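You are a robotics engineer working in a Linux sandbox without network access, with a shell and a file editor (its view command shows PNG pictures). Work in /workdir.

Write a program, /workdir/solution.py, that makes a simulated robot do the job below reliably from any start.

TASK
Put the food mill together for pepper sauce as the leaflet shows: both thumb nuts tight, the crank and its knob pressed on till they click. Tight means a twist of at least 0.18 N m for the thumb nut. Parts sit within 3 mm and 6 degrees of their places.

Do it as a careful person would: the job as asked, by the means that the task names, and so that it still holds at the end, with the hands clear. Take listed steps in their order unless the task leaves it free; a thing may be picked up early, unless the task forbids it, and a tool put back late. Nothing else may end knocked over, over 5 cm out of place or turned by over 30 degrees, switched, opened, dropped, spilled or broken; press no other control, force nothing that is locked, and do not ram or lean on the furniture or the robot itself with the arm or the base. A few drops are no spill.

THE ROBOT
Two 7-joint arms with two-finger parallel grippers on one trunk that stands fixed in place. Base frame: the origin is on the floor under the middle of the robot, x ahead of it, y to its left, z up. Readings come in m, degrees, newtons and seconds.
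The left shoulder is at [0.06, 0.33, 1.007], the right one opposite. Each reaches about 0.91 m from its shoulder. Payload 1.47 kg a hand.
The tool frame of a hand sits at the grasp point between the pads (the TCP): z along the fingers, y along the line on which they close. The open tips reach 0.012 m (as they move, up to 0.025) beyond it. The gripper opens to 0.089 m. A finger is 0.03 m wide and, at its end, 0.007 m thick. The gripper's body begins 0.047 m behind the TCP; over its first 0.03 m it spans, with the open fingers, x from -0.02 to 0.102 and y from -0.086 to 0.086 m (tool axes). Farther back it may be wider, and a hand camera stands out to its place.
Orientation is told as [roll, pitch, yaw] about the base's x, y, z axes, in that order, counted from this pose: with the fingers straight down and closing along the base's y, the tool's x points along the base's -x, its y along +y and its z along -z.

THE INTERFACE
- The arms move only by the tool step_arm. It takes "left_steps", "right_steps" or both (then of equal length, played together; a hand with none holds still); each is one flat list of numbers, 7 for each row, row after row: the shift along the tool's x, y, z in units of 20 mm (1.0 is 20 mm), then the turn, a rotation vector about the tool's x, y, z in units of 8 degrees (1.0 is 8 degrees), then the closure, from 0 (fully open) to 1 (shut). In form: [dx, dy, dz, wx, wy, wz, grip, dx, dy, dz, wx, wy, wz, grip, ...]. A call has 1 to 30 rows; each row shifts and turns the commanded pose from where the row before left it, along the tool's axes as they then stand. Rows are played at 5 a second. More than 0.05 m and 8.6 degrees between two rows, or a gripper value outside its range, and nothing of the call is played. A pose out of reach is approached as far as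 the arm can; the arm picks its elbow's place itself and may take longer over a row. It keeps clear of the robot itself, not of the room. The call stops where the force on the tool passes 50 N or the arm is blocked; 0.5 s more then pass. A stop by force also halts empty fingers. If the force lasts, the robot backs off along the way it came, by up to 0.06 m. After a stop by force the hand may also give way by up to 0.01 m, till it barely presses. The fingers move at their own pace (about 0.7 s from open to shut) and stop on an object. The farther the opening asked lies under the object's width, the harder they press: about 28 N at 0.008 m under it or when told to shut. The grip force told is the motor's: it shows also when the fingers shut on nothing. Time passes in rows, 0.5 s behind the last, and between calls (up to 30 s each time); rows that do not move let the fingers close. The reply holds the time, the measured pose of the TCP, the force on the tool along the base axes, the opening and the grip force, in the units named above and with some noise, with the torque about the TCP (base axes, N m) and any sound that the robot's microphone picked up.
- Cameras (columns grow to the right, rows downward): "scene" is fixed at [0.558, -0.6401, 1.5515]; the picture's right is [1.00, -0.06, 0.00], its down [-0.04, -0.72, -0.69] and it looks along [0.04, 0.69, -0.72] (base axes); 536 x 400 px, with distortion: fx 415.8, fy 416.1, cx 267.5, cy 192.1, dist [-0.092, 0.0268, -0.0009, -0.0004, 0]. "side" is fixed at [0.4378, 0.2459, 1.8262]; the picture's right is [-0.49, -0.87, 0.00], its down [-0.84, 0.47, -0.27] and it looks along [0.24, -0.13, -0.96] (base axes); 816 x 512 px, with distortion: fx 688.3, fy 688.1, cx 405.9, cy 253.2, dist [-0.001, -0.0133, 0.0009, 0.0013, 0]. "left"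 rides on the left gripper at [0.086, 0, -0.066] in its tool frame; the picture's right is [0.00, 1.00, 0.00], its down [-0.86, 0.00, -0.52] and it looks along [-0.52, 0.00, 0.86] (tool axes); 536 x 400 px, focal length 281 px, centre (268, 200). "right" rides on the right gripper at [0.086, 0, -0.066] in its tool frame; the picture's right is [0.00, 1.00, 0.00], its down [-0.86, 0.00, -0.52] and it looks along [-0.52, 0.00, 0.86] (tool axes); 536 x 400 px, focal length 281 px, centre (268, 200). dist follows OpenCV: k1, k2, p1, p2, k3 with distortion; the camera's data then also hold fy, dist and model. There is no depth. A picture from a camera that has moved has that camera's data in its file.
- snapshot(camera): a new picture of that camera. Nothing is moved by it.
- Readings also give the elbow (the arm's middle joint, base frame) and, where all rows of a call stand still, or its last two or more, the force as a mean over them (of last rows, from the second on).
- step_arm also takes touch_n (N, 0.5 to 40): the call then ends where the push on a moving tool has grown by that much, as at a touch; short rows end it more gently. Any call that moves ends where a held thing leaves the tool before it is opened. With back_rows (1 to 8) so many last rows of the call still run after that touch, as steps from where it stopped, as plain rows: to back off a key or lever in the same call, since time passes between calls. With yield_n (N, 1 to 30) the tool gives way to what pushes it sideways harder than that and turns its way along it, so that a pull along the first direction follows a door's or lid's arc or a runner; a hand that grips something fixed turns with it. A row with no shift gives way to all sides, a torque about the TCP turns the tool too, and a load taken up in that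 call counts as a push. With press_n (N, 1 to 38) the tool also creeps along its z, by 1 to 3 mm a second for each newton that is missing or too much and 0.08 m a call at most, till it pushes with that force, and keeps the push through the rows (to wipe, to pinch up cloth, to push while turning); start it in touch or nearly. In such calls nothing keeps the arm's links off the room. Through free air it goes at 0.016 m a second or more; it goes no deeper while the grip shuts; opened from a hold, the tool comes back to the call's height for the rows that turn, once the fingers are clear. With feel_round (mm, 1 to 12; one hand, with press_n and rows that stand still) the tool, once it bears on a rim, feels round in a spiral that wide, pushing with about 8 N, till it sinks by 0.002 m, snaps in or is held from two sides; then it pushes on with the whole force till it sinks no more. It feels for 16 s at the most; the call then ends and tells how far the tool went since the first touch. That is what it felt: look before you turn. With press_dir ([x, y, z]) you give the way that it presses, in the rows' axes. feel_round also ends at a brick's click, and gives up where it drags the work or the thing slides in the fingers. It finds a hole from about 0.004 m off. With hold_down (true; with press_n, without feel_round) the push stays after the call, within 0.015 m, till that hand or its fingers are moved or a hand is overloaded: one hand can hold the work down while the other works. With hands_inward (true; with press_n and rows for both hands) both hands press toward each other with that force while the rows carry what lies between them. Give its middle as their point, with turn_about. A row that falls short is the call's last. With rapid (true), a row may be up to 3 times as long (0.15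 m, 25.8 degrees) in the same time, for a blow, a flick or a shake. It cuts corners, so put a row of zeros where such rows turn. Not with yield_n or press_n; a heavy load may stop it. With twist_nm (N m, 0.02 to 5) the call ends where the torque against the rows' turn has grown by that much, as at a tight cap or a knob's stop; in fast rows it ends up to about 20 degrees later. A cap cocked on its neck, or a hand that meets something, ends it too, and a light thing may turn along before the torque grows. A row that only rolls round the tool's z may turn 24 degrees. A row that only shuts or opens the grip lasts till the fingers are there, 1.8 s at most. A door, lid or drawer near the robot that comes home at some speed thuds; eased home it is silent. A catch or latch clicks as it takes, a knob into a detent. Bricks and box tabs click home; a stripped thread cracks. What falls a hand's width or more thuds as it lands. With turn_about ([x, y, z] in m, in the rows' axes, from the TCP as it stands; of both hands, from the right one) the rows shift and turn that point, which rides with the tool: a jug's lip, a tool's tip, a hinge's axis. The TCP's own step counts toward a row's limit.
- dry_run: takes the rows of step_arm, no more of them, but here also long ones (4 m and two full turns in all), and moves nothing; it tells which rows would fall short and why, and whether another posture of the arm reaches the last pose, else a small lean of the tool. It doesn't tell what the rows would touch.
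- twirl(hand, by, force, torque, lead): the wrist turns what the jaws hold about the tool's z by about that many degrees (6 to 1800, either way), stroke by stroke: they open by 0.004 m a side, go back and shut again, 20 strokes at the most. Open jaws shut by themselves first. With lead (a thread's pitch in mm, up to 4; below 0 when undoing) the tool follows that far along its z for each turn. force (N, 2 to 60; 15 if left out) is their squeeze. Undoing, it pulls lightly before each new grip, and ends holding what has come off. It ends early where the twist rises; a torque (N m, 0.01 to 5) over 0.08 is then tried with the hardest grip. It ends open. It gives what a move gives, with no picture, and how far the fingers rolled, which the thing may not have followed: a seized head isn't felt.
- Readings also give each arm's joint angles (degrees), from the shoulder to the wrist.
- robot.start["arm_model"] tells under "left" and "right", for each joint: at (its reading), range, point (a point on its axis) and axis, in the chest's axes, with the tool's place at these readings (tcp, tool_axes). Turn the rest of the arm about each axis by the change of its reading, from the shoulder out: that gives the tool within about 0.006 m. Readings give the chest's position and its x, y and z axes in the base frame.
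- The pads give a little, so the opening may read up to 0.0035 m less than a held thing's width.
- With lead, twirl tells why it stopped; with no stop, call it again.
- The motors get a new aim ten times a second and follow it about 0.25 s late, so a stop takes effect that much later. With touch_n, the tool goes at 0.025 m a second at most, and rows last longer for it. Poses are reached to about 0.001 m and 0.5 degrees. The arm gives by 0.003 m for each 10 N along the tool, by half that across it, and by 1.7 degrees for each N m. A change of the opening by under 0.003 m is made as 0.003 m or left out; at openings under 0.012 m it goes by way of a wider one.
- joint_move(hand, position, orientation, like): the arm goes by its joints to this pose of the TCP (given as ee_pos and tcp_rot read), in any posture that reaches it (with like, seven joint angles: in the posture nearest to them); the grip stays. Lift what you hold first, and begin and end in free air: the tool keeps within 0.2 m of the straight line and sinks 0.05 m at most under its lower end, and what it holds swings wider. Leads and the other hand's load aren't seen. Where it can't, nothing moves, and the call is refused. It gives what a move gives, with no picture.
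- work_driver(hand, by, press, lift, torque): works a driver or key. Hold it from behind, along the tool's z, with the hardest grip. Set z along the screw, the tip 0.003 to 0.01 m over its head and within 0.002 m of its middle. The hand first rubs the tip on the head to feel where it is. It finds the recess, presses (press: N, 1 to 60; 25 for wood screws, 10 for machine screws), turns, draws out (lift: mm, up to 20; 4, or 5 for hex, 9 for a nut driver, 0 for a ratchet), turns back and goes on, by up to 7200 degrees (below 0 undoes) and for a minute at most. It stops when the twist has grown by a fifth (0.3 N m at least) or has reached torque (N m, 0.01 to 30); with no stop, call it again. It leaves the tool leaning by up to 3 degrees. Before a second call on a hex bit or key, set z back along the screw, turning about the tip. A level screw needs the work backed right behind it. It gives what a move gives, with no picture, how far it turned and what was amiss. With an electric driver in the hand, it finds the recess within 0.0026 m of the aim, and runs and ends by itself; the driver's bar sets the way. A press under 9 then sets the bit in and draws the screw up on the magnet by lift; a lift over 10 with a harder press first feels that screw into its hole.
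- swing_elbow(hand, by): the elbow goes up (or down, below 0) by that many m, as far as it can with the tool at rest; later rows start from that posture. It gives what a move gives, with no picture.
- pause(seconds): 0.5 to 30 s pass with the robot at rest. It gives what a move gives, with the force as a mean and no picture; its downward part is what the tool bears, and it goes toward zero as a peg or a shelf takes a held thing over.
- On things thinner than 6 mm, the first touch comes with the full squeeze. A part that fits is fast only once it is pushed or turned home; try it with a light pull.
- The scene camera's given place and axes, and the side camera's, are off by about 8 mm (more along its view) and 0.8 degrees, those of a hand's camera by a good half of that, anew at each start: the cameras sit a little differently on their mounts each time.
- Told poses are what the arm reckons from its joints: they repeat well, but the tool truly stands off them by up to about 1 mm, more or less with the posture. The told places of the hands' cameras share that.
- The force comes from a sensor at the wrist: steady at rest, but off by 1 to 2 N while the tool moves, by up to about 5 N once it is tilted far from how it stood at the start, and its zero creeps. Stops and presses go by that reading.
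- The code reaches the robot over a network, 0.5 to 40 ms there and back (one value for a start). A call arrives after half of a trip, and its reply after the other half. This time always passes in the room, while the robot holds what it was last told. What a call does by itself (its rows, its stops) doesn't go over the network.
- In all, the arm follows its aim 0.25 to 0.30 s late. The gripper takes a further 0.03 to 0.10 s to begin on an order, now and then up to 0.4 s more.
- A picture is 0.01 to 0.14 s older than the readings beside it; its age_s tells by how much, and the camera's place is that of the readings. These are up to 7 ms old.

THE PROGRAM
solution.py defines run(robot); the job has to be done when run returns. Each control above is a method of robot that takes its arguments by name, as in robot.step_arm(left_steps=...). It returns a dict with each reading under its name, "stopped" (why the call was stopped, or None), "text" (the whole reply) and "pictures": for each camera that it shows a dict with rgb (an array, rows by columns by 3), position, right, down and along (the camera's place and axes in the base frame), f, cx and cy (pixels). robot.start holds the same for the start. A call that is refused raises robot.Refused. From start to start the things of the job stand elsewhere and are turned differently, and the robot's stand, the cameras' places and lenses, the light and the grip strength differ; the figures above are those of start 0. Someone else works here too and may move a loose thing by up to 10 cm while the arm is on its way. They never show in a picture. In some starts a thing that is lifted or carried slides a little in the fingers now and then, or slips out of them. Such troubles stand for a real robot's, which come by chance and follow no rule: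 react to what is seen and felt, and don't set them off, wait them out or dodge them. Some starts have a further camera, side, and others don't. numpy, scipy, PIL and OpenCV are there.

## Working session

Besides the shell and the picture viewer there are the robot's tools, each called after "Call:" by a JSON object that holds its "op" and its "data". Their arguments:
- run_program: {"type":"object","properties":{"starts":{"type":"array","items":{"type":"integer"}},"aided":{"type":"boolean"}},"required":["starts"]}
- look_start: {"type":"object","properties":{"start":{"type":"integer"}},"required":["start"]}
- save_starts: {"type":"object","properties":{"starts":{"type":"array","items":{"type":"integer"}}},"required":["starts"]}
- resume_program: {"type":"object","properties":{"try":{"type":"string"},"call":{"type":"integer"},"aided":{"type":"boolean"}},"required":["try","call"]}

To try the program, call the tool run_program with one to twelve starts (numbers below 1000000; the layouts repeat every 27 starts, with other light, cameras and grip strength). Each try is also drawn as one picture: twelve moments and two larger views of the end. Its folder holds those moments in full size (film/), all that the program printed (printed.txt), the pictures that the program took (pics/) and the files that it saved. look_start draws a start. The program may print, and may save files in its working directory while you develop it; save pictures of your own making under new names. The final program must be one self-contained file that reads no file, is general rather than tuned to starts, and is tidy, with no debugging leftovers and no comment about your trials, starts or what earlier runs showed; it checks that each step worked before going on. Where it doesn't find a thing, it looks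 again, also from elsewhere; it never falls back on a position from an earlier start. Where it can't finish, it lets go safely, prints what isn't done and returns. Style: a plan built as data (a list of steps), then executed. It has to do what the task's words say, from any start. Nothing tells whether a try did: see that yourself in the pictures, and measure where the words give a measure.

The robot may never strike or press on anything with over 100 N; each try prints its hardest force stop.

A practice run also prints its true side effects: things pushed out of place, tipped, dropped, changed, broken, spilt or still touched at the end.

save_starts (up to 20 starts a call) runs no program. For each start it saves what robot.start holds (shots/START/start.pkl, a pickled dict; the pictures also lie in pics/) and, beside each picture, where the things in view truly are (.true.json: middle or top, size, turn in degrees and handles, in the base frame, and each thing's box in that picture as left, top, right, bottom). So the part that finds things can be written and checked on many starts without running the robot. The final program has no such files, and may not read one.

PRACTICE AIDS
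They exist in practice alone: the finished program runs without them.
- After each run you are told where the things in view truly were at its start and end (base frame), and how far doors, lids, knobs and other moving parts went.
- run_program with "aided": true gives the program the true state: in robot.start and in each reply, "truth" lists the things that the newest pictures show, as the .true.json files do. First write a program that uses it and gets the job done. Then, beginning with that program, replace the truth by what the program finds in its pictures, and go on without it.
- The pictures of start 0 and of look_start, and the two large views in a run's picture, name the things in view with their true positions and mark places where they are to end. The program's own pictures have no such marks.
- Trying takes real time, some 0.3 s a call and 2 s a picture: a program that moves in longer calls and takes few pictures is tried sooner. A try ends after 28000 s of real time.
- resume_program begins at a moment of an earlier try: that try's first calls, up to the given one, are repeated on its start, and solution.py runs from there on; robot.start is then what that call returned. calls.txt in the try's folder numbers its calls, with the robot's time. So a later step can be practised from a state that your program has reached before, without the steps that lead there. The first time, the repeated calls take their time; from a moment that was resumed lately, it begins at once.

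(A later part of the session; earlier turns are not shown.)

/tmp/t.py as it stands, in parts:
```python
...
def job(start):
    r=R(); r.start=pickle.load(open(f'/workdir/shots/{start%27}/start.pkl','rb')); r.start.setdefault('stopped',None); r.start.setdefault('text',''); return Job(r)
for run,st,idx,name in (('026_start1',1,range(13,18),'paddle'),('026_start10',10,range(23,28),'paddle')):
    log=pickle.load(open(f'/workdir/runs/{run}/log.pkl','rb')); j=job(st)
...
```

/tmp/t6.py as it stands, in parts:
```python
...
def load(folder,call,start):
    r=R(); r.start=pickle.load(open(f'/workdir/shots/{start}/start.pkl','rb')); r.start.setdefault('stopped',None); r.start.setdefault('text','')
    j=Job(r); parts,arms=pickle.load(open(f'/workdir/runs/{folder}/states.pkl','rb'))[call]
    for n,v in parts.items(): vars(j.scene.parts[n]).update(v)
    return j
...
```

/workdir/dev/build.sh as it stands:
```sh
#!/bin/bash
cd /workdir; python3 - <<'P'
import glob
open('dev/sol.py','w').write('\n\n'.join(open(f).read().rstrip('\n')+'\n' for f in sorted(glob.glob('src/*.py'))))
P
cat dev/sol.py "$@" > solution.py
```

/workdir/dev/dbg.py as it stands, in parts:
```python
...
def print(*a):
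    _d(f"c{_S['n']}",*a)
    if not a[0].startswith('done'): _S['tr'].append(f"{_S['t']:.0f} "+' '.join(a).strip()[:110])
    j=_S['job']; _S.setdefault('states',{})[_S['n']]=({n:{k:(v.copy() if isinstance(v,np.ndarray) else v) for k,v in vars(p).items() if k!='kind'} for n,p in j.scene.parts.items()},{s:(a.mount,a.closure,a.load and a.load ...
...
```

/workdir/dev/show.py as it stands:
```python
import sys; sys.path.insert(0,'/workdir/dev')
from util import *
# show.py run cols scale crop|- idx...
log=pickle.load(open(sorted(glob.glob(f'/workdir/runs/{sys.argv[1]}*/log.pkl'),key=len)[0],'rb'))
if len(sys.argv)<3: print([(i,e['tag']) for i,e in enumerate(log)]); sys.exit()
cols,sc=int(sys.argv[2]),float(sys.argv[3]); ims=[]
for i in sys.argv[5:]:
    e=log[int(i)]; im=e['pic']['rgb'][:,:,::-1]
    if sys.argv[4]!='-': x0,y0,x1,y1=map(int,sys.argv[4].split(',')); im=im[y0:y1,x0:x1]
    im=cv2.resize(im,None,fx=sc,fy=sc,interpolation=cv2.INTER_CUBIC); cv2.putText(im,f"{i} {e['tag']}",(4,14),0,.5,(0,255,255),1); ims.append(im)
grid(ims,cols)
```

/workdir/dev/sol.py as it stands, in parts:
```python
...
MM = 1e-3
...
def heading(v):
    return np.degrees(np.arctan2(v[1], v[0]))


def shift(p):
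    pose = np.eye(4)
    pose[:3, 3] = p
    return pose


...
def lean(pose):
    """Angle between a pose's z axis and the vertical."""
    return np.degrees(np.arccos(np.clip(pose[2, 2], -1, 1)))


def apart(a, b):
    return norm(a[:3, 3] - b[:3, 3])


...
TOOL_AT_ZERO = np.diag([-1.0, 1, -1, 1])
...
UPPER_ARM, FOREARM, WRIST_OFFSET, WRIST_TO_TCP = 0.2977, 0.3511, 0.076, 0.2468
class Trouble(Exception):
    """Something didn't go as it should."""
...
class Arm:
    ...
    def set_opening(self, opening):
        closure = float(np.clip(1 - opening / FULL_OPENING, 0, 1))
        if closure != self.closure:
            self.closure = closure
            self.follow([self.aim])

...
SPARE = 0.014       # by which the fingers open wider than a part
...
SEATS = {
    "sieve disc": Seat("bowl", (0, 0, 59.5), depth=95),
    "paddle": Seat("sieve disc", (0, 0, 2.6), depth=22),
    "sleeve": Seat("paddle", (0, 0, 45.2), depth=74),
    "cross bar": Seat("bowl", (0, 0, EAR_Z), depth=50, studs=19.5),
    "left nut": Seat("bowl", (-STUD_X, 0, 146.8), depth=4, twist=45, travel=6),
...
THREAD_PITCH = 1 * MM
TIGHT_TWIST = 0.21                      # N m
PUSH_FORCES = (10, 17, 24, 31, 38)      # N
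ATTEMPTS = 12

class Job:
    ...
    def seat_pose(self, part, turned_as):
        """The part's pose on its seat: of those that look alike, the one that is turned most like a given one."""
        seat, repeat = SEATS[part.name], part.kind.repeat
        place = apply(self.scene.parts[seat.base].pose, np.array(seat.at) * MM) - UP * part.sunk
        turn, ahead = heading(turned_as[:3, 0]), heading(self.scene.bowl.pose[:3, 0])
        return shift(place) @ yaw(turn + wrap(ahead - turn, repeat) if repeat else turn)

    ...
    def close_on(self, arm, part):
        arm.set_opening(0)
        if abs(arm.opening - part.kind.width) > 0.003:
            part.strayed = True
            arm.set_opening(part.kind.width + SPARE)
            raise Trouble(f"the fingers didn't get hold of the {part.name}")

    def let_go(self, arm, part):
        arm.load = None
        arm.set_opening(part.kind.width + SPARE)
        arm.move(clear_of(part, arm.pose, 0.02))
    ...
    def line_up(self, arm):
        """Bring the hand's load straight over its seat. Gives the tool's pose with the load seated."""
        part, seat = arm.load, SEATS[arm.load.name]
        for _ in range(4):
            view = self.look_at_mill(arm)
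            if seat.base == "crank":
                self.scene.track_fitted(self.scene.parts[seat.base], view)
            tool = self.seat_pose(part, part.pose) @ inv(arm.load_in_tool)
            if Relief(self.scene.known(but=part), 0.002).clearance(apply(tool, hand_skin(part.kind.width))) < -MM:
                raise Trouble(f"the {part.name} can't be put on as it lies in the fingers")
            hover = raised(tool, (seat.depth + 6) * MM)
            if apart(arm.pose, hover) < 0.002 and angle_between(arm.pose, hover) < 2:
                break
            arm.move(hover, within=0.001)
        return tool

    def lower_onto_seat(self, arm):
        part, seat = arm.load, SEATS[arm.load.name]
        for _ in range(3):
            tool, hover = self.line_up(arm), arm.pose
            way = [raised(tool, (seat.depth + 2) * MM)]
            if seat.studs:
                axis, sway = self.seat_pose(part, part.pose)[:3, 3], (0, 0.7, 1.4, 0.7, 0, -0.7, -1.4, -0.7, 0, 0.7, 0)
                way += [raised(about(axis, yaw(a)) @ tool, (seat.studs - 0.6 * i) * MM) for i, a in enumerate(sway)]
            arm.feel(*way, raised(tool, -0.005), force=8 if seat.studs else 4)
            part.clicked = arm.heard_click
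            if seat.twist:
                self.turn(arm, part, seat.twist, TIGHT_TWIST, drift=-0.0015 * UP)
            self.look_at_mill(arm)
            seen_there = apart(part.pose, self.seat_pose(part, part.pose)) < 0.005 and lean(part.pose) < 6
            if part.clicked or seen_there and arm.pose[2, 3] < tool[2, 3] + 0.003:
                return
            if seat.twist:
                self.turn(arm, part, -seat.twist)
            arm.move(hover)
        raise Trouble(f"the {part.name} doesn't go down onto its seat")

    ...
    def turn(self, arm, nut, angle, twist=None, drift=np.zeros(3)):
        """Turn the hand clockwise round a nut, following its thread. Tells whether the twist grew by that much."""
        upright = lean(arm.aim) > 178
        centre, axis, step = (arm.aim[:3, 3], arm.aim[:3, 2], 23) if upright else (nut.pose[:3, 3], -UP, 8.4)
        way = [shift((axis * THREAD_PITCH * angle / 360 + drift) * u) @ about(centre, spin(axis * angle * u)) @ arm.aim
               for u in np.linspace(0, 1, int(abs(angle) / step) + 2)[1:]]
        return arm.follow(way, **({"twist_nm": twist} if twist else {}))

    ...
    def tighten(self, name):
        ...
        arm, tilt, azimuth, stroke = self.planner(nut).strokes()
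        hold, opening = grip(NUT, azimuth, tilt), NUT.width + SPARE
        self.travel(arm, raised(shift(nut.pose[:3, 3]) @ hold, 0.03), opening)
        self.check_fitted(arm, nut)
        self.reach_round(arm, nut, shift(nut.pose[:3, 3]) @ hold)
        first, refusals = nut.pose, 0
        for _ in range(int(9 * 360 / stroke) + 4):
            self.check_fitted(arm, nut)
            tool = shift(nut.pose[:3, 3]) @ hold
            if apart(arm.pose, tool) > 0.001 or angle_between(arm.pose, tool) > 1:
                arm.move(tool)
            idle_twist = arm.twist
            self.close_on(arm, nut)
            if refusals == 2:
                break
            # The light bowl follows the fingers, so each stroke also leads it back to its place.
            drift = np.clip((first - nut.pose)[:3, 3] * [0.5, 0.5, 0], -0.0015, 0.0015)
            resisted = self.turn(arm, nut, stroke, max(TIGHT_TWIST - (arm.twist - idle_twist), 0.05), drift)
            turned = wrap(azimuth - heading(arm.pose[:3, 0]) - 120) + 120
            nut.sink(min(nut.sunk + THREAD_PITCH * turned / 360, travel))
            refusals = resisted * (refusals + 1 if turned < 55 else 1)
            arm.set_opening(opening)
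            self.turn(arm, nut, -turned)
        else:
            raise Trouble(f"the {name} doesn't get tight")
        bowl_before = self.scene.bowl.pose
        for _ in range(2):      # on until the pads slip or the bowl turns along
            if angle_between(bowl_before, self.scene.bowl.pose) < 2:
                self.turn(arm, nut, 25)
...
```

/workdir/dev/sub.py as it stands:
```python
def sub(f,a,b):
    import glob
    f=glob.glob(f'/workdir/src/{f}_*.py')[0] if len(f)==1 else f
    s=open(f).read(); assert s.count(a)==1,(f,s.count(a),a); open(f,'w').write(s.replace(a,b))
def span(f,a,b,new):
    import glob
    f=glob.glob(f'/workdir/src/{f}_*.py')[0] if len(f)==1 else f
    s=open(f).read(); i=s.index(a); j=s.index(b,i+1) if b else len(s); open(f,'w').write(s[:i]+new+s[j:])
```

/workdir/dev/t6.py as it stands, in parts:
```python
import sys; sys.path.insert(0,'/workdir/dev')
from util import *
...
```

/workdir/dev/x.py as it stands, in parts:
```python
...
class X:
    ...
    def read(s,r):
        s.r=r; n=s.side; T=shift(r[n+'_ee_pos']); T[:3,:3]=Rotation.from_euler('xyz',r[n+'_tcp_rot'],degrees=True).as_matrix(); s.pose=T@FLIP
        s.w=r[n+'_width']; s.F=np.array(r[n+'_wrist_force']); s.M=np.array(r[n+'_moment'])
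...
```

View /tmp/a.png

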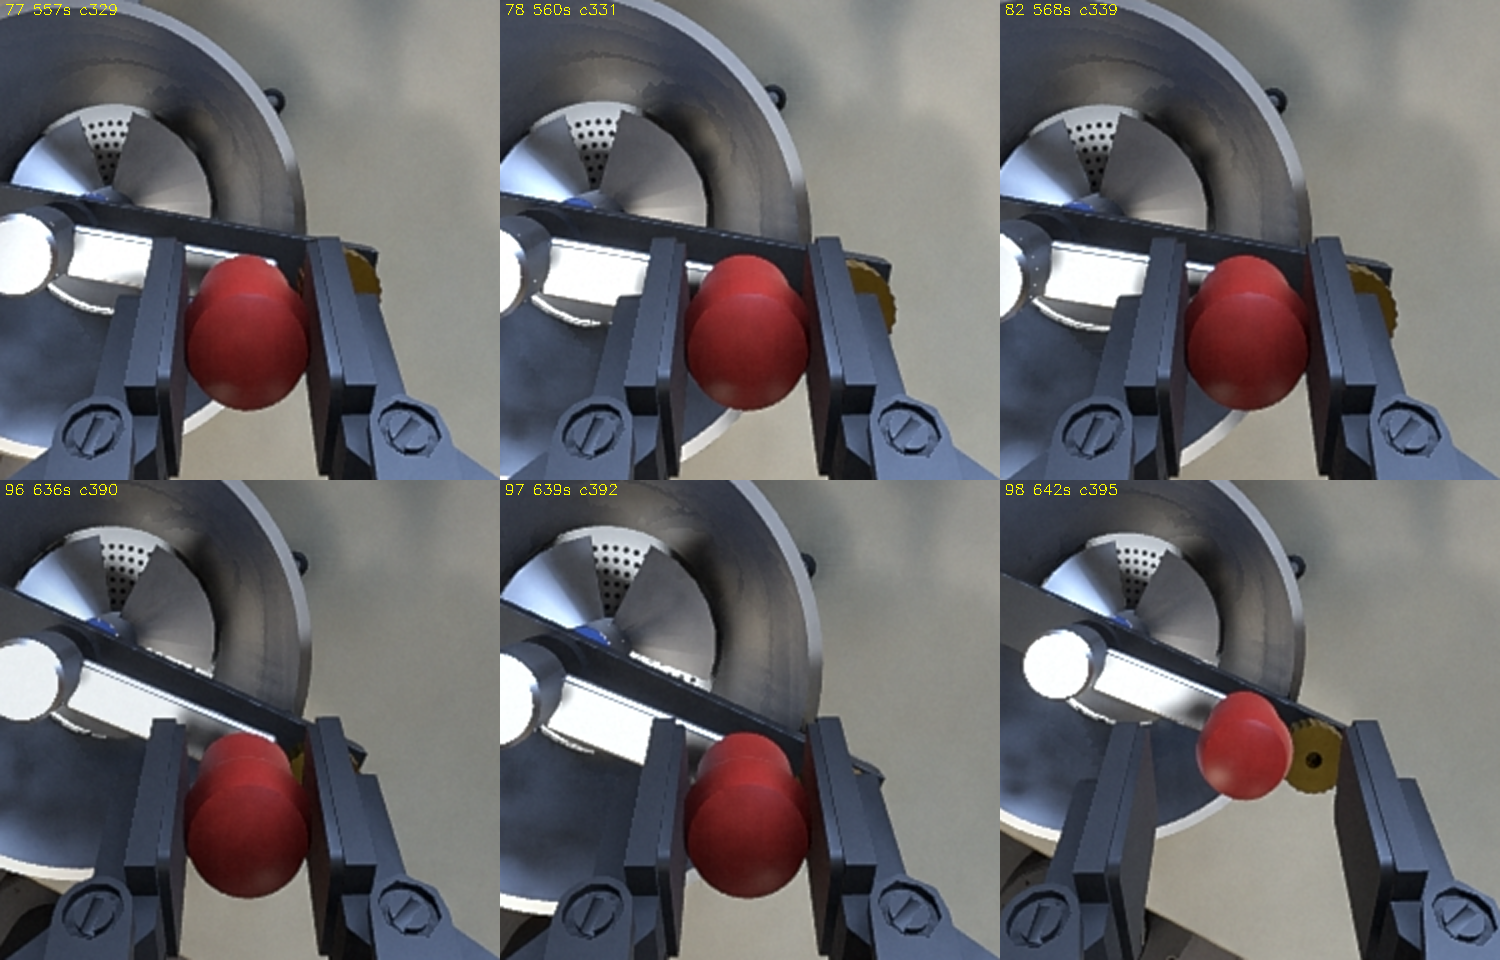

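```bash
cd /workdir && python3 - <<'E'
import sys; sys.path.insert(0,'/workdir/dev')
from sub import *
sub('f','''            seen_there = apart(part.pose, self.seat_pose(part, part.pose)) < 0.005 and lean(part.pose) < 6
            if part.clicked or seen_there and arm.pose[2, 3] < tool[2, 3] + 0.003:
''','''            seen_there = apart(part.pose, self.seat_pose(part, part.pose)) < leeway + 0.002 and lean(part.pose) < 6
            if part.clicked or seen_there and arm.pose[2, 3] < tool[2, 3] + leeway:
''')
sub('f','''        part, seat = arm.load, SEATS[arm.load.name]
        for _ in range(3):
''','''        part, seat = arm.load, SEATS[arm.load.name]
        leeway = np.clip(seat.depth / 3, 3, 5.5) * MM
        for _ in range(3):
''')
E
awk '/done: start the right/{p=1} /done: tighten the right/{p=0} p' runs/028_start57/dbg.txt | grep -v track_mill | cut -c1-140 | awk 'NR<8 || /twist_nm/ || /trouble/ || NR>50' | head -60; echo; grep -B6 -A3 "reach its aim" runs/028_start55/dbg.txt | cut -c1-160
```

```text
301 c187 done: start the right thumb nut
311   v49 track_fitted right nut q0.84/1.00 e[-0.1 0.3 0.1] 0.1s
314   c194 l {'touch_n': 6} [700.9 3.5 918.6] F [0.2 -0.5 0.1] Mz 0.03 w 0.041 0.1
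314   v50 track_fitted right nut q0.80/1.00 e[-0.1 -0.1 -0.1] 0.1s
319   c197 l {'twist_nm': 0.22} [697.2 -3.3 917.6] F [1.4 0.1 0.0] Mz 0.02 w 0.0261 27.9
324   v51 track_fitted right nut q0.83/1.00 e[-0.1 0.8 0.5] 0.1s
329   c202 l {'twist_nm': 0.22} [697.2 -3.4 917.4] F [-1.5 0.1 -0.1] Mz 0.03 w 0.0261 27.4
339   c208 l {'twist_nm': 0.19999999999999998} [696.5 -4.1 916.6] F [-1.0 -3.3 0.3] Mz 0.05 w 0.0261 27.9
349   c214 l {'twist_nm': 0.21} [696.6 -3.5 915.6] F [-0.4 -0.2 0.1] Mz 0.03 w 0.0261 27.9
359   c219 l {'twist_nm': 0.19} [696.0 -3.5 916.0] F [1.2 0.6 0.0] Mz 0.01 w 0.0261 27.8
368   c224 l {'twist_nm': 0.19999999999999998} [696.1 -3.7 915.8] F [-0.5 0.5 0.2] Mz -0.01 w 0.0261 28.1
378   c230 l {'twist_nm': 0.21} [695.8 -4.4 915.8] F [-1.6 -2.3 0.4] Mz 0.0 w 0.0261 28.5
389   c236 l {'twist_nm': 0.22} [696.2 -4.3 915.5] F [-0.5 -0.2 0.1] Mz 0.05 w 0.0261 27.4
400   c242 l {'twist_nm': 0.22999999999999998} [696.0 -4.6 914.7] F [-1.7 -1.5 0.0] Mz 0.0 w 0.0261 28.0
410   c248 l {'twist_nm': 0.19999999999999998} [696.2 -5.3 914.3] F [-1.0 -2.8 0.1] Mz 0.05 w 0.0261 27.7
420   c253 l {'twist_nm': 0.21} [696.0 -4.5 914.0] F [0.1 -3.7 0.1] Mz 0.03 w 0.0261 28.5
429   c258 l {'twist_nm': 0.22} [696.9 -3.9 914.1] F [-1.6 -2.9 0.3] Mz 0.04 w 0.0261 27.6
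440   c264 l {'twist_nm': 0.21} [696.1 -5.5 913.3] F [-1.1 -3.7 0.3] Mz 0.05 w 0.0261 28.0
450   c269 l {'twist_nm': 0.21} [696.3 -4.8 913.4] F [-1.2 -3.9 0.1] Mz 0.03 w 0.0261 28.1
460   c274 l {'twist_nm': 0.22} [696.3 -4.4 913.5] F [-1.6 -3.3 0.5] Mz 0.05 w 0.0261 28.4
470   c280 l {'twist_nm': 0.21} [696.2 -6.1 912.6] F [-1.2 -4.1 0.6] Mz 0.05 w 0.0261 27.6
480   c285 l {'twist_nm': 0.18} [697.2 -5.6 913.2] F [-0.8 -3.0 0.2] Mz -0.01 w 0.0261 28.1
490   c291 l {'twist_nm': 0.21} [700.4 -5.2 912.2] F [1.2 -1.3 0.3] Mz -0.16 w 0.0261 28.1 stopped in row 12 (left hand): twist
500   c296 l {'twist_nm': 0.22999999999999998} [697.1 -9.3 914.7] F [1.0 -2.0 0.4] Mz 0.01 w 0.0 20.3 stopped in row 14 (left hand): the hel
509 c303   trouble: the fingers didn't get hold of the right nut
522   c316 l {'twist_nm': 0.22} [668.2 6.4 912.9] F [-1.2 0.9 1.4] Mz -0.13 w 0.0261 27.4 stopped in row 3 (left hand): twist
526   c321 l {'twist_nm': 0.22999999999999998} [668.7 6.5 913.3] F [-0.8 -0.2 1.2] Mz -0.15 w 0.0261 27.7 stopped in row 3 (left hand): twis

537   c296 l {'touch_n': 6} [691.8 -164.3 769.7] F [0.3 0.6 0.5] Mz -0.04 w 0.0403 0.0
542   c298 l {} [651.9 -188.0 810.8] F [0.5 0.3 -0.1] Mz -0.02 w 0.0 19.8 left hand out of reach, approached as far as the arm can: row 18 (row 18: the arm is s
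542 c298   trouble: the right nut slipped out of the fingers
546   c301 l {} [650.4 -187.6 960.6] F [0.3 0.1 -0.1] Mz -0.01 w 0.0 20.0 left hand out of reach, approached as far as the arm can: row 2 (row 2: the arm is str
547   c302 l {} [649.6 -186.5 960.7] F [0.6 0.5 -0.1] Mz -0.04 w 0.0 20.1 left hand out of reach, approached as far as the arm can: row 1 (row 1: the arm is str
548   c303 l {} [648.3 -186.1 960.5] F [0.4 0.5 -0.3] Mz -0.01 w 0.0 19.8 left hand out of reach, approached as far as the arm can: row 1 (row 1: the arm is str
548 c303   trouble: the left arm doesn't reach its aim
577   v73 spot right nut q1.00/1.00 e[1.4 -0.5 -0.1] 8.8s
577 take right nut right tilt15>15 az15>45 from[659 -206 740] to[686 2 886] lean0>0 cost0.4
594   v74 track_loose right nut q0.93/1.00 e[0.3 0.1 -0.1] 3.0s
```

```bash
cd /workdir && awk '/c285 l/{p=1} /done: tighten the right/{p=0} p' runs/028_start57/dbg.txt | cut -c1-170; grep -E "^c(28[5-9]|29[0-9]|30[0-3]) " runs/028_start57/joints.txt; python3 - <<'E'
import pickle,numpy as np
log=pickle.load(open('/workdir/runs/028_start57/log.pkl','rb'))
for i in range(62,74):
    e=log[i]; b=[t for t in e['truth'] if t['name']=='food mill bowl'][0]; n=min([t for t in e['truth'] if t['name']=='thumb nut'],key=lambda t:t['centre'][1])
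    print(i,e['tag'],b['centre'],b['yaw'],n['centre'],n['yaw'],e['opening'])
E
python3 dev/show.py 028_start57 3 1 - 66 67 68 69 70 71
```

```text
480   c285 l {'twist_nm': 0.18} [697.2 -5.6 913.2] F [-0.8 -3.0 0.2] Mz -0.01 w 0.0261 28.1
485   v67 track_mill bowl q0.72/0.37 at[690 95 740] yaw-86 lean0.0 0.4s
485   v67 track_fitted right nut q0.80/1.00 e[0.1 0.8 0.4] 0.1s
490   c291 l {'twist_nm': 0.21} [700.4 -5.2 912.2] F [1.2 -1.3 0.3] Mz -0.16 w 0.0261 28.1 stopped in row 12 (left hand): twist
494   v68 track_mill bowl q0.71/0.35 at[690 95 740] yaw-86 lean0.0 0.3s
494   v68 track_fitted right nut q0.82/1.00 e[0.1 0.8 0.2] 0.0s
500   c296 l {'twist_nm': 0.22999999999999998} [697.1 -9.3 914.7] F [1.0 -2.0 0.4] Mz 0.01 w 0.0 20.3 stopped in row 14 (left hand): the held thing left the tool
504   v69 track_mill bowl q0.71/0.40 at[683 105 740] yaw-93 lean0.0 0.4s
504   v69 track_fitted right nut q0.95/0.56 e[0.1 -0.1 0.3] 0.0s
509 c303   trouble: the fingers didn't get hold of the right nut
515   v70 track_mill bowl q0.66/0.46 at[674 98 741] yaw-96 lean0.0 0.3s
515   v70 track_fitted right nut q0.80/1.00 e[0.1 1.2 0.9] 0.0s
520   c313 l {'touch_n': 6} [667.7 6.7 913.5] F [0.0 -1.1 0.4] Mz 0.04 w 0.041 0.1
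520   v71 track_mill bowl q0.67/0.35 at[674 98 740] yaw-96 lean0.0 0.4s
520   v71 track_fitted right nut q0.77/1.00 e[-0.1 1.2 0.6] 0.1s
522   c316 l {'twist_nm': 0.22} [668.2 6.4 912.9] F [-1.2 0.9 1.4] Mz -0.13 w 0.0261 27.4 stopped in row 3 (left hand): twist
524   v72 track_mill bowl q0.67/0.35 at[674 98 740] yaw-96 lean0.0 0.4s
524   v72 track_fitted right nut q0.80/1.00 e[0.8 0.9 0.6] 0.1s
526   c321 l {'twist_nm': 0.22999999999999998} [668.7 6.5 913.3] F [-0.8 -0.2 1.2] Mz -0.15 w 0.0261 27.7 stopped in row 3 (left hand): twist
528   v73 track_mill bowl q0.69/0.34 at[674 98 740] yaw-96 lean0.0 0.5s
528   v73 track_fitted right nut q0.82/1.00 e[0.9 0.9 0.5] 0.1s
532   v74 track_mill bowl q0.73/0.34 at[673 98 740] yaw-97 lean0.0 0.4s
533   v75 track_mill bowl q0.68/0.41 at[672 98 740] yaw-98 lean0.0 0.3s
c285 step_ l [697 -6 913] [0 15 90] [9 56 32 49 -13 72 -60]
c286 step_ l [698 -4 913] [-0 15 90] [9 56 32 51 -13 71 -60]
c287 step_ l [698 1 914] [-0 15 -150] [31 51 0 53 -15 69 66]
c289 step_ l [702 2 914] [0 15 -150] [31 51 1 53 -14 69 65]
c290 step_ l [702 2 912] [0 15 -150] [31 51 1 53 -14 69 65]
c291 step_ l [700 -5 912] [0 16 129] [11 46 24 66 -12 56 -19]
c292 step_ l [700 -5 912] [0 16 129] [12 46 24 67 -12 56 -19]
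c293 step_ l [701 1 912] [0 16 -149] [32 51 -1 54 -13 68 66]
c295 step_ l [701 2 912] [0 16 -149] [32 51 -1 54 -13 68 66]
c296 step_ l [697 -9 915] [0 16 102] [9 52 29 58 -11 64 -48]
c297 step_ l [697 -9 915] [0 16 102] [9 52 29 58 -11 64 -48]
c298 step_ l [707 4 917] [-0 16 -150] [33 52 -3 51 -12 70 65]
c300 step_ l [680 9 909] [0 15 -150] [33 44 -3 66 -12 63 66]
c301 step_ l [682 11 913] [0 15 -150] [33 44 -3 65 -12 64 65]
c302 step_ l [685 15 914] [-0 15 -150] [32 44 -3 64 -12 64 65]
c303 step_ l [685 15 914] [-0 15 -150] [32 44 -3 64 -12 64 65]
62 434s c261 [0.739, 0.098, 0.815] -86.0 [0.696, -0.001, 0.891] 164.0 0.0406
63 445s c267 [0.739, 0.098, 0.815] -86.0 [0.696, -0.001, 0.89] 44.0 0.0406
64 455s c272 [0.739, 0.098, 0.815] -86.0 [0.696, -0.001, 0.89] -76.0 0.0406
65 464s c277 [0.739, 0.098, 0.815] -86.0 [0.696, -0.001, 0.89] 164.0 0.0406
66 475s c283 [0.738, 0.098, 0.815] -86.0 [0.696, -0.001, 0.889] 44.0 0.0406
67 485s c288 [0.739, 0.098, 0.815] -86.0 [0.697, -0.002, 0.889] -76.0 0.0406
68 494s c294 [0.739, 0.098, 0.815] -86.0 [0.697, -0.002, 0.889] -156.0 0.0406
69 504s c299 [0.732, 0.102, 0.815] -93.0 [0.678, 0.009, 0.889] -172.0 0.0402
70 515s c309 [0.723, 0.092, 0.815] -96.0 [0.664, 0.002, 0.889] -176.0 0.041
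71 520s c314 [0.723, 0.092, 0.815] -96.0 [0.664, 0.002, 0.889] -176.0 0.041
72 524s c319 [0.723, 0.092, 0.815] -96.0 [0.663, 0.002, 0.889] 174.0 0.0406
73 528s c324 [0.722, 0.092, 0.815] -96.0 [0.663, 0.002, 0.889] 173.0 0.0406
```

View /tmp/a.png

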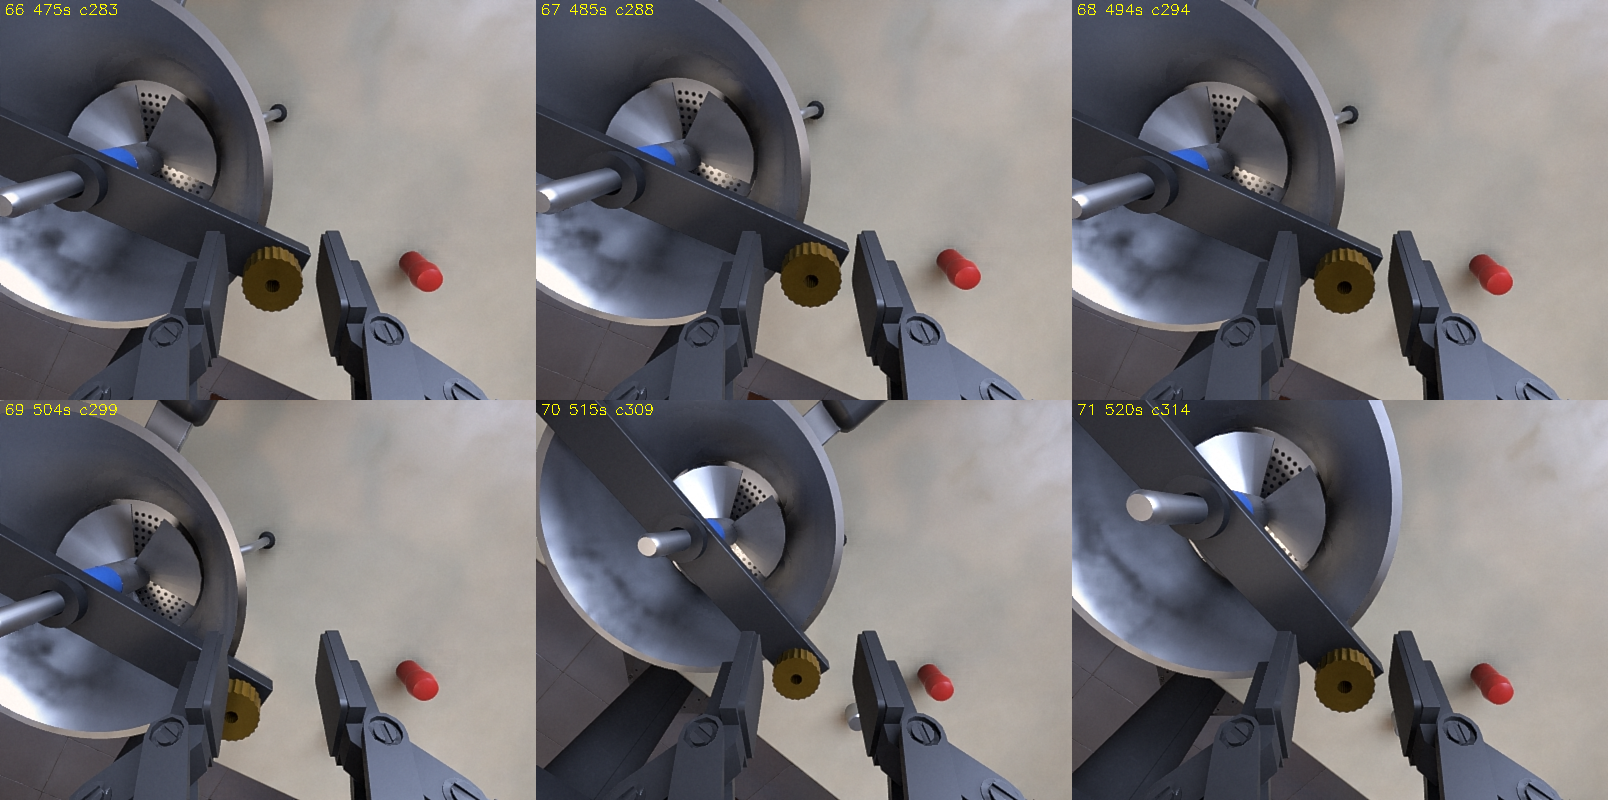

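```bash
cd /workdir && python3 - <<'E'
import sys; sys.path.insert(0,'/workdir/dev')
from sub import *
sub('f','''            tool = shift(nut.pose[:3, 3]) @ hold
            if apart(arm.pose, tool) > 0.001 or''','''            tool = shift(nut.pose[:3, 3]) @ hold
            if apart(arm.pose, tool) > 0.009:
                raise Trouble(f"the {name} has moved from between the fingers")
            if apart(arm.pose, tool) > 0.001 or''')
sub('f','''            resisted = self.turn(arm, nut, stroke, max(TIGHT_TWIST - (arm.twist - idle_twist), 0.05), drift)
''','''            angle = LAST_STROKES if refusals or nut.sunk == travel else stroke
            resisted = self.turn(arm, nut, angle, max(TIGHT_TWIST - (arm.twist - idle_twist), 0.05), drift)
            self.check_hold(arm, nut)
''')
sub('f','''(refusals + 1 if turned < 55 else 1)''','''(refusals + 1)''')
sub('f','''        arm.set_opening(0)
        if abs(arm.opening - part.kind.width) > 0.003:
            part.strayed = True
            arm.set_opening(part.kind.width + SPARE)
            raise Trouble(f"the fingers didn't get hold of the {part.name}")
''','''        arm.set_opening(0)
        self.check_hold(arm, part)

    def check_hold(self, arm, part):
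        if abs(arm.opening - part.kind.width) > 0.003:
            part.strayed = True
            arm.set_opening(part.kind.width + SPARE)
            raise Trouble(f"the fingers have no hold on the {part.name}")
''')
sub('f','''TIGHT_TWIST = 0.21                      # N m
''','''TIGHT_TWIST = 0.21                      # N m
LAST_STROKES = 55                       # short, so that a tight nut can't roll out of the fingers
''')
E
grep -E "take right nut|c29[0-8] " runs/028_start55/dbg.txt | cut -c1-330; grep -E "^c(29[3-9]|30[0-5]) " runs/028_start55/joints.txt; grep -c "out of reach" runs/02[348]_*/dbg.txt | grep -v ':0'; echo; for f in runs/02[348]_*/dbg.txt; do grep -E "twist_nm|done: tighten" $f | sed -E 's/.*stopped in row ([0-9]+).*twist.*/\1/; s/.*done.*/|/; s/.*twist_nm.*/./' | tr '\n' ' ' | sed -E 's/(\. ){8,}/~ /g'; done
```

```text
474 take right nut right tilt15>15 az15>45 from[687 -210 740] to[686 2 886] lean0>0 cost0.4
512 take right nut left tilt40>-35 az-15>-180 from[697 -165 756] to[633 -210 761] lean180>105 cost3.8
537   c296 l {'touch_n': 6} [691.8 -164.3 769.7] F [0.3 0.6 0.5] Mz -0.04 w 0.0403 0.0
542   c298 l {} [651.9 -188.0 810.8] F [0.5 0.3 -0.1] Mz -0.02 w 0.0 19.8 left hand out of reach, approached as far as the arm can: row 18 (row 18: the arm is stretched; short by 0.001 m and 7.0 degrees) stopped in row 18 (left hand): the held thing left the tool
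542 c298   trouble: the right nut slipped out of the fingers
577 take right nut right tilt15>15 az15>45 from[659 -206 740] to[686 2 886] lean0>0 cost0.4
c293 step_ l [692 -164 814] [0 40 165] [38 59 3 66 -46 24 61]
c295 step_ l [692 -165 800] [0 40 165] [38 61 2 65 -46 23 62]
c296 step_ l [692 -164 770] [0 40 165] [39 65 0 63 -47 21 63]
c297 step_ l [692 -164 771] [0 40 165] [39 65 0 63 -47 21 63]
c298 step_ l [652 -188 811] [-1 39 77] [23 86 55 22 -19 65 -73]
c299 step_ r [500 -413 1037] [-0 10 -180] [-10 -14 -2 123 2 61 -13]
c300 step_ l [652 -188 963] [-0 57 77] [10 74 64 40 -6 61 -75]
c301 step_ l [650 -188 961] [-0 48 77] [21 76 57 21 -10 72 -71]
c302 step_ l [650 -186 961] [-0 47 77] [21 76 57 21 -11 73 -70]
c303 step_ l [648 -186 960] [-0 46 77] [21 75 56 22 -12 73 -70]
c304 step_ r [500 -413 1037] [0 10 -180] [-10 -14 -2 123 2 61 -12]
c305 step_ l [648 -186 962] [0 52 77] [13 70 54 38 -0 64 -74]
runs/023_start17/dbg.txt:8
runs/023_start4/dbg.txt:3
runs/024_start43/dbg.txt:9
runs/028_start55/dbg.txt:4
runs/028_start65/dbg.txt:2

~ 11 3 | ~ 3 3 | ~ 11 2 | ~ 13 3 | ~ 11 2 | ~ 13 2 | ~ 11 3 | ~ 5 2 | ~ 4 2 | ~ 12 2 | ~ 11 3 | ~ 3 4 | ~ 11 2 | ~ 11 2 | ~ 11 2 | ~ 11 2 | ~ 11 2 | ~ 11 2 | ~ 11 2 | ~ 8 2 | ~ 11 2 | ~ 11 3 | ~ 11 2 | . 15 . 15 15 15 . 15 15 15 15 . . 15 15 15 15 15 15 5 | ~ 11 2 | ~ 11 2 | ~ 11 2 | ~ 11 2 | ~ 11 2 | ~ 11 5 | ~ 11 3 | ~ 4 4 | ~ 11 2 | ~ 3 3 | ~ 11 2 | ~ 11 2 | ~ 11 2 | ~ 4 2 | ~ 11 2 | ~ 13 2 | ~ 11 2 | ~ 5 2 | ~ 4 4 | ~ 12 2 | ~ 11 3 | ~ 3 3 | ~ 11 2 | ~ 11 3 | ~ 11 2 | ~ 10 3 | ~ 11 3 | ~ 4 2 | ~ 11 2 | ~ 11 3 | ~ 11 3 | ~ 12 . 3 3 | ~ 11 2 | ~ 3 2 | ~ 11 2 | ~ 4 2 | ~ 11 2 | ~ 11 2 | ~ 11 2 | ~ 12 4 | ~ 11 2 | ~ 11 2 | ~ 11 2 | ~ 5 2 | ~ 11 2 | ~ 4 2 | ~ 11 2 | ~ 11 2 | 
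```

```bash
cd /workdir && grep -l "row 15 (.*twist" runs/02[348]_*/dbg.txt; f=$(grep -l "row 15 (.*twist" runs/02[348]_*/dbg.txt | head -1); awk '/done: start the right/{p=1} /done: tighten the right/{p=0} p' $f | grep twist_nm | cut -c1-210 | tail -12; python3 dev/ev.py $(basename $(dirname $f)); grep -h "out of reach" runs/023_start17/dbg.txt runs/024_start43/dbg.txt runs/028_start65/dbg.txt | cut -c1-260 | sed 's/out of reach, approached as far as the arm can//' | head -14
```

```text
runs/023_start7/dbg.txt
430   c256 l {'twist_nm': 0.21} [720.5 7.7 915.9] F [-2.4 -0.9 1.3] Mz 0.07 w 0.0265 27.1 stopped in row 15 (left hand): twist
441   c262 l {'twist_nm': 0.21} [720.2 7.7 915.3] F [-1.1 -1.1 1.5] Mz 0.06 w 0.026 28.0 stopped in row 15 (left hand): twist
451   c267 l {'twist_nm': 0.19999999999999998} [720.2 6.7 915.3] F [-2.4 -0.7 1.3] Mz 0.07 w 0.0269 27.8 stopped in row 15 (left hand): twist
461   c272 l {'twist_nm': 0.21999999999999997} [720.0 6.4 915.8] F [-4.0 -1.5 0.9] Mz 0.1 w 0.0269 27.9
472   c278 l {'twist_nm': 0.22} [719.9 5.5 915.1] F [-0.8 -3.4 1.3] Mz 0.11 w 0.0269 27.6
484   c284 l {'twist_nm': 0.19999999999999998} [720.0 4.5 915.0] F [-1.0 -1.5 1.1] Mz 0.09 w 0.0265 27.7 stopped in row 15 (left hand): twist
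494   c290 l {'twist_nm': 0.19} [720.4 4.0 914.1] F [-0.8 -1.9 1.5] Mz 0.08 w 0.0269 27.4 stopped in row 15 (left hand): twist
506   c296 l {'twist_nm': 0.19999999999999998} [720.5 1.8 913.9] F [0.9 -1.3 1.4] Mz 0.04 w 0.0269 28.0 stopped in row 15 (left hand): twist
516   c301 l {'twist_nm': 0.21} [719.7 1.1 914.3] F [-1.6 -0.3 1.4] Mz 0.03 w 0.0269 27.8 stopped in row 15 (left hand): twist
526   c307 l {'twist_nm': 0.21999999999999997} [719.3 0.8 913.4] F [-0.2 -1.4 1.4] Mz 0.07 w 0.026 28.3 stopped in row 15 (left hand): twist
537   c313 l {'twist_nm': 0.18} [718.4 0.2 912.8] F [-1.2 -0.6 1.3] Mz 0.06 w 0.0265 27.7 stopped in row 15 (left hand): twist
546   c319 l {'twist_nm': 0.21} [720.5 1.1 913.7] F [1.4 1.6 1.6] Mz -0.15 w 0.0269 28.2 stopped in row 5 (left hand): twist
023_start7 706 c413 The food mill is put together. | spot:0.62(bowl) oose:0.78( disc) held:0.64( disc) mill:0.62(bowl) tted:0.75(t nut)
    past seat l:13 r:17
945   c499 r {} [670.7 -54.8 954.6] F [-0.1 -0.6 -0.8] Mz 0.02 w 0.0228 28.4 right hand : row 22 (row 22: joint 1 at its end (1 is at the shoulder); short by 0.002 m and 8.0 degrees)
946   c500 r {} [681.7 -57.8 933.0] F [-0.3 -0.2 -1.1] Mz 0.01 w 0.0228 27.5 right hand : row 2 (row 2: joint 1 at its end (1 is at the shoulder); short by 0.015 m and 1.0 degrees)
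1089   c564 r {} [692.5 31.0 973.8] F [-0.4 -0.2 -0.4] Mz 0.02 w 0.0429 0.0 right hand : row 2 (row 2: joint 1 at its end (1 is at the shoulder); short by 0.022 m and 0.0 degrees)
1090   c565 r {} [692.3 31.2 976.2] F [-0.1 -0.6 -0.4] Mz 0.04 w 0.0429 0.1 right hand : row 1 (row 1: joint 1 at its end (1 is at the shoulder); short by 0.02 m and 0.0 degrees)
1090   c566 r {} [692.0 30.4 980.0] F [-0.3 -0.3 -0.2] Mz 0.02 w 0.0429 0.1 right hand : row 1 (row 1: joint 1 at its end (1 is at the shoulder); short by 0.016 m and 0.0 degrees)
1092   c567 r {} [692.2 29.2 984.9] F [0.1 0.1 -0.9] Mz 0.01 w 0.0429 0.1 right hand : row 1 (row 1: joint 1 at its end (1 is at the shoulder); short by 0.005 m and 0.0 degrees)
1092   c568 r {} [692.0 29.2 986.4] F [-0.2 0.0 -0.6] Mz 0.02 w 0.0429 0.1 right hand : row 1 (row 1: joint 1 at its end (1 is at the shoulder); short by 0.004 m and 0.0 degrees)
1093   c569 r {} [691.7 28.6 987.9] F [-0.3 -0.1 -0.3] Mz 0.02 w 0.0429 0.1 right hand : row 1 (row 1: joint 1 at its end (1 is at the shoulder); short by 0.003 m and 0.0 degrees)
191   c100 r {} [634.3 117.5 963.3] F [0.6 0.1 -0.8] Mz 0.02 w 0.0259 27.9 right hand : row 1 (row 1: the arm is stretched; short by 0.004 m and 4.0 degrees)
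192   c101 r {} [633.2 117.3 961.7] F [0.1 0.1 -0.4] Mz 0.0 w 0.0259 27.1 right hand : row 1 (row 1: the arm is stretched; short by 0.004 m and 3.0 degrees)
192   c102 r {} [633.2 117.3 961.7] F [0.0 0.0 -0.4] Mz 0.0 w 0.0259 28.4 right hand : row 1 (row 1: the arm is stretched; short by 0.004 m and 3.0 degrees)
194   c104 r {} [632.1 116.2 960.7] F [0.2 0.3 -0.2] Mz 0.0 w 0.0259 27.5 right hand : row 1 (row 1: the arm is stretched; short by 0.004 m and 3.0 degrees)
194   c105 r {} [632.6 117.3 960.6] F [-0.1 -0.2 -0.4] Mz 0.0 w 0.0259 27.3 right hand : row 1 (row 1: the arm is stretched; short by 0.005 m and 2.0 degrees)
195   c106 r {} [632.1 116.5 959.5] F [0.1 0.2 -0.3] Mz 0.01 w 0.0259 27.4 right hand : row 1 (row 1: the arm is stretched; short by 0.004 m and 2.0 degrees)
```

```bash
cd /workdir && python3 - <<'E'
import sys; sys.path.insert(0,'/workdir/dev')
from sub import *
sub('f','''(refusals + 1)''','''(refusals + 1 if turned < 0.85 * LAST_STROKES else 1)''')
E
bash dev/build.sh dev/dbg.py; cat > /tmp/t2.py <<'E'
exec(open('/tmp/t.py').read().split('for run,st,idx')[0])
import re
j=job(0); rows=[]
for f in sorted(glob.glob('/workdir/runs/02[48]_*/joints.txt')):
    bad=set(re.findall(r'c(\d+) [lr].*arm is stretched',open(f.replace('joints','dbg')).read())); best=None
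    for l in open(f):
        m=re.match(r'c(\d+) \S+ (.) \[(.*)\] \[(.*)\] \[(.*)\]',l); p,r,q=(np.array(m[k].split(),float) for k in (3,4,5))
        T=shift(p/1000); T[:3,:3]=Rotation.from_euler('xyz',r,degrees=True).as_matrix(); T=T@TOOL_AT_ZERO
        a=j.arms['left' if m[2]=='l' else 'right']; x,y,z=(a.shoulder-T[:3,3])@T[:3,:3]; s=np.hypot(np.hypot(x,y)-WRIST_OFFSET,-z-WRIST_TO_TCP)
        if m[1] in bad: print('BAD',f.split('/')[-2],l.strip(),f'{s:.3f} roll {heading([-x,y]):.0f}')
        elif best is None or s>best[0]: best=(s,q[3],heading([-x,y]))
    rows.append(best)
print(np.round(sorted(rows)[-10:],3).tolist())
E
python3 /tmp/t2.py
```

```text
BAD 024_start43 c100 step_ r [634 118 963] [0 16 -80] [27 64 28 23 -11 87 -61] 0.650 roll -64
BAD 024_start43 c101 step_ r [633 117 962] [0 16 -80] [27 63 27 26 -10 86 -61] 0.648 roll -64
BAD 024_start43 c102 step_ r [633 117 962] [0 15 -80] [28 64 26 24 -10 86 -61] 0.650 roll -64
BAD 024_start43 c104 step_ r [632 116 961] [0 15 -80] [28 62 23 28 -8 85 -62] 0.649 roll -64
BAD 024_start43 c105 step_ r [633 117 961] [0 15 -80] [29 64 23 23 -8 87 -62] 0.650 roll -64
BAD 024_start43 c106 step_ r [632 116 960] [0 14 -81] [29 65 22 21 -8 88 -61] 0.650 roll -63
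BAD 024_start43 c108 step_ r [632 117 960] [0 14 -81] [29 65 22 21 -8 88 -61] 0.650 roll -63
BAD 024_start43 c109 step_ r [631 117 959] [0 14 -81] [30 64 22 22 -8 88 -61] 0.649 roll -62
BAD 024_start43 c110 step_ r [631 117 959] [0 14 -81] [30 64 22 22 -8 88 -61] 0.649 roll -62
BAD 028_start55 c298 step_ l [652 -188 811] [-1 39 77] [23 86 55 22 -19 65 -73] 0.648 roll 76
BAD 028_start55 c301 step_ l [650 -188 961] [-0 48 77] [21 76 57 21 -10 72 -71] 0.651 roll 73
BAD 028_start55 c302 step_ l [650 -186 961] [-0 47 77] [21 76 57 21 -11 73 -70] 0.651 roll 72
BAD 028_start55 c303 step_ l [648 -186 960] [-0 46 77] [21 75 56 22 -12 73 -70] 0.650 roll 72
BAD 028_start65 c233 step_ r [777 -24 797] [-1 30 142] [37 83 -38 22 11 66 69] 0.650 roll 72
BAD 028_start65 c240 step_ r [755 -47 964] [-0 -37 91] [12 68 -1 22 37 84 99] 0.651 roll 105
[[0.641, 41.0, -63.811], [0.641, 42.0, -78.396], [0.641, 39.0, -120.842], [0.642, 40.0, -117.947], [0.642, 40.0, -77.291], [0.642, 39.0, -63.722], [0.643, 39.0, -72.167], [0.643, 40.0, -77.147], [0.644, 37.0, -79.371], [0.651, 24.0, 72.024]]
```

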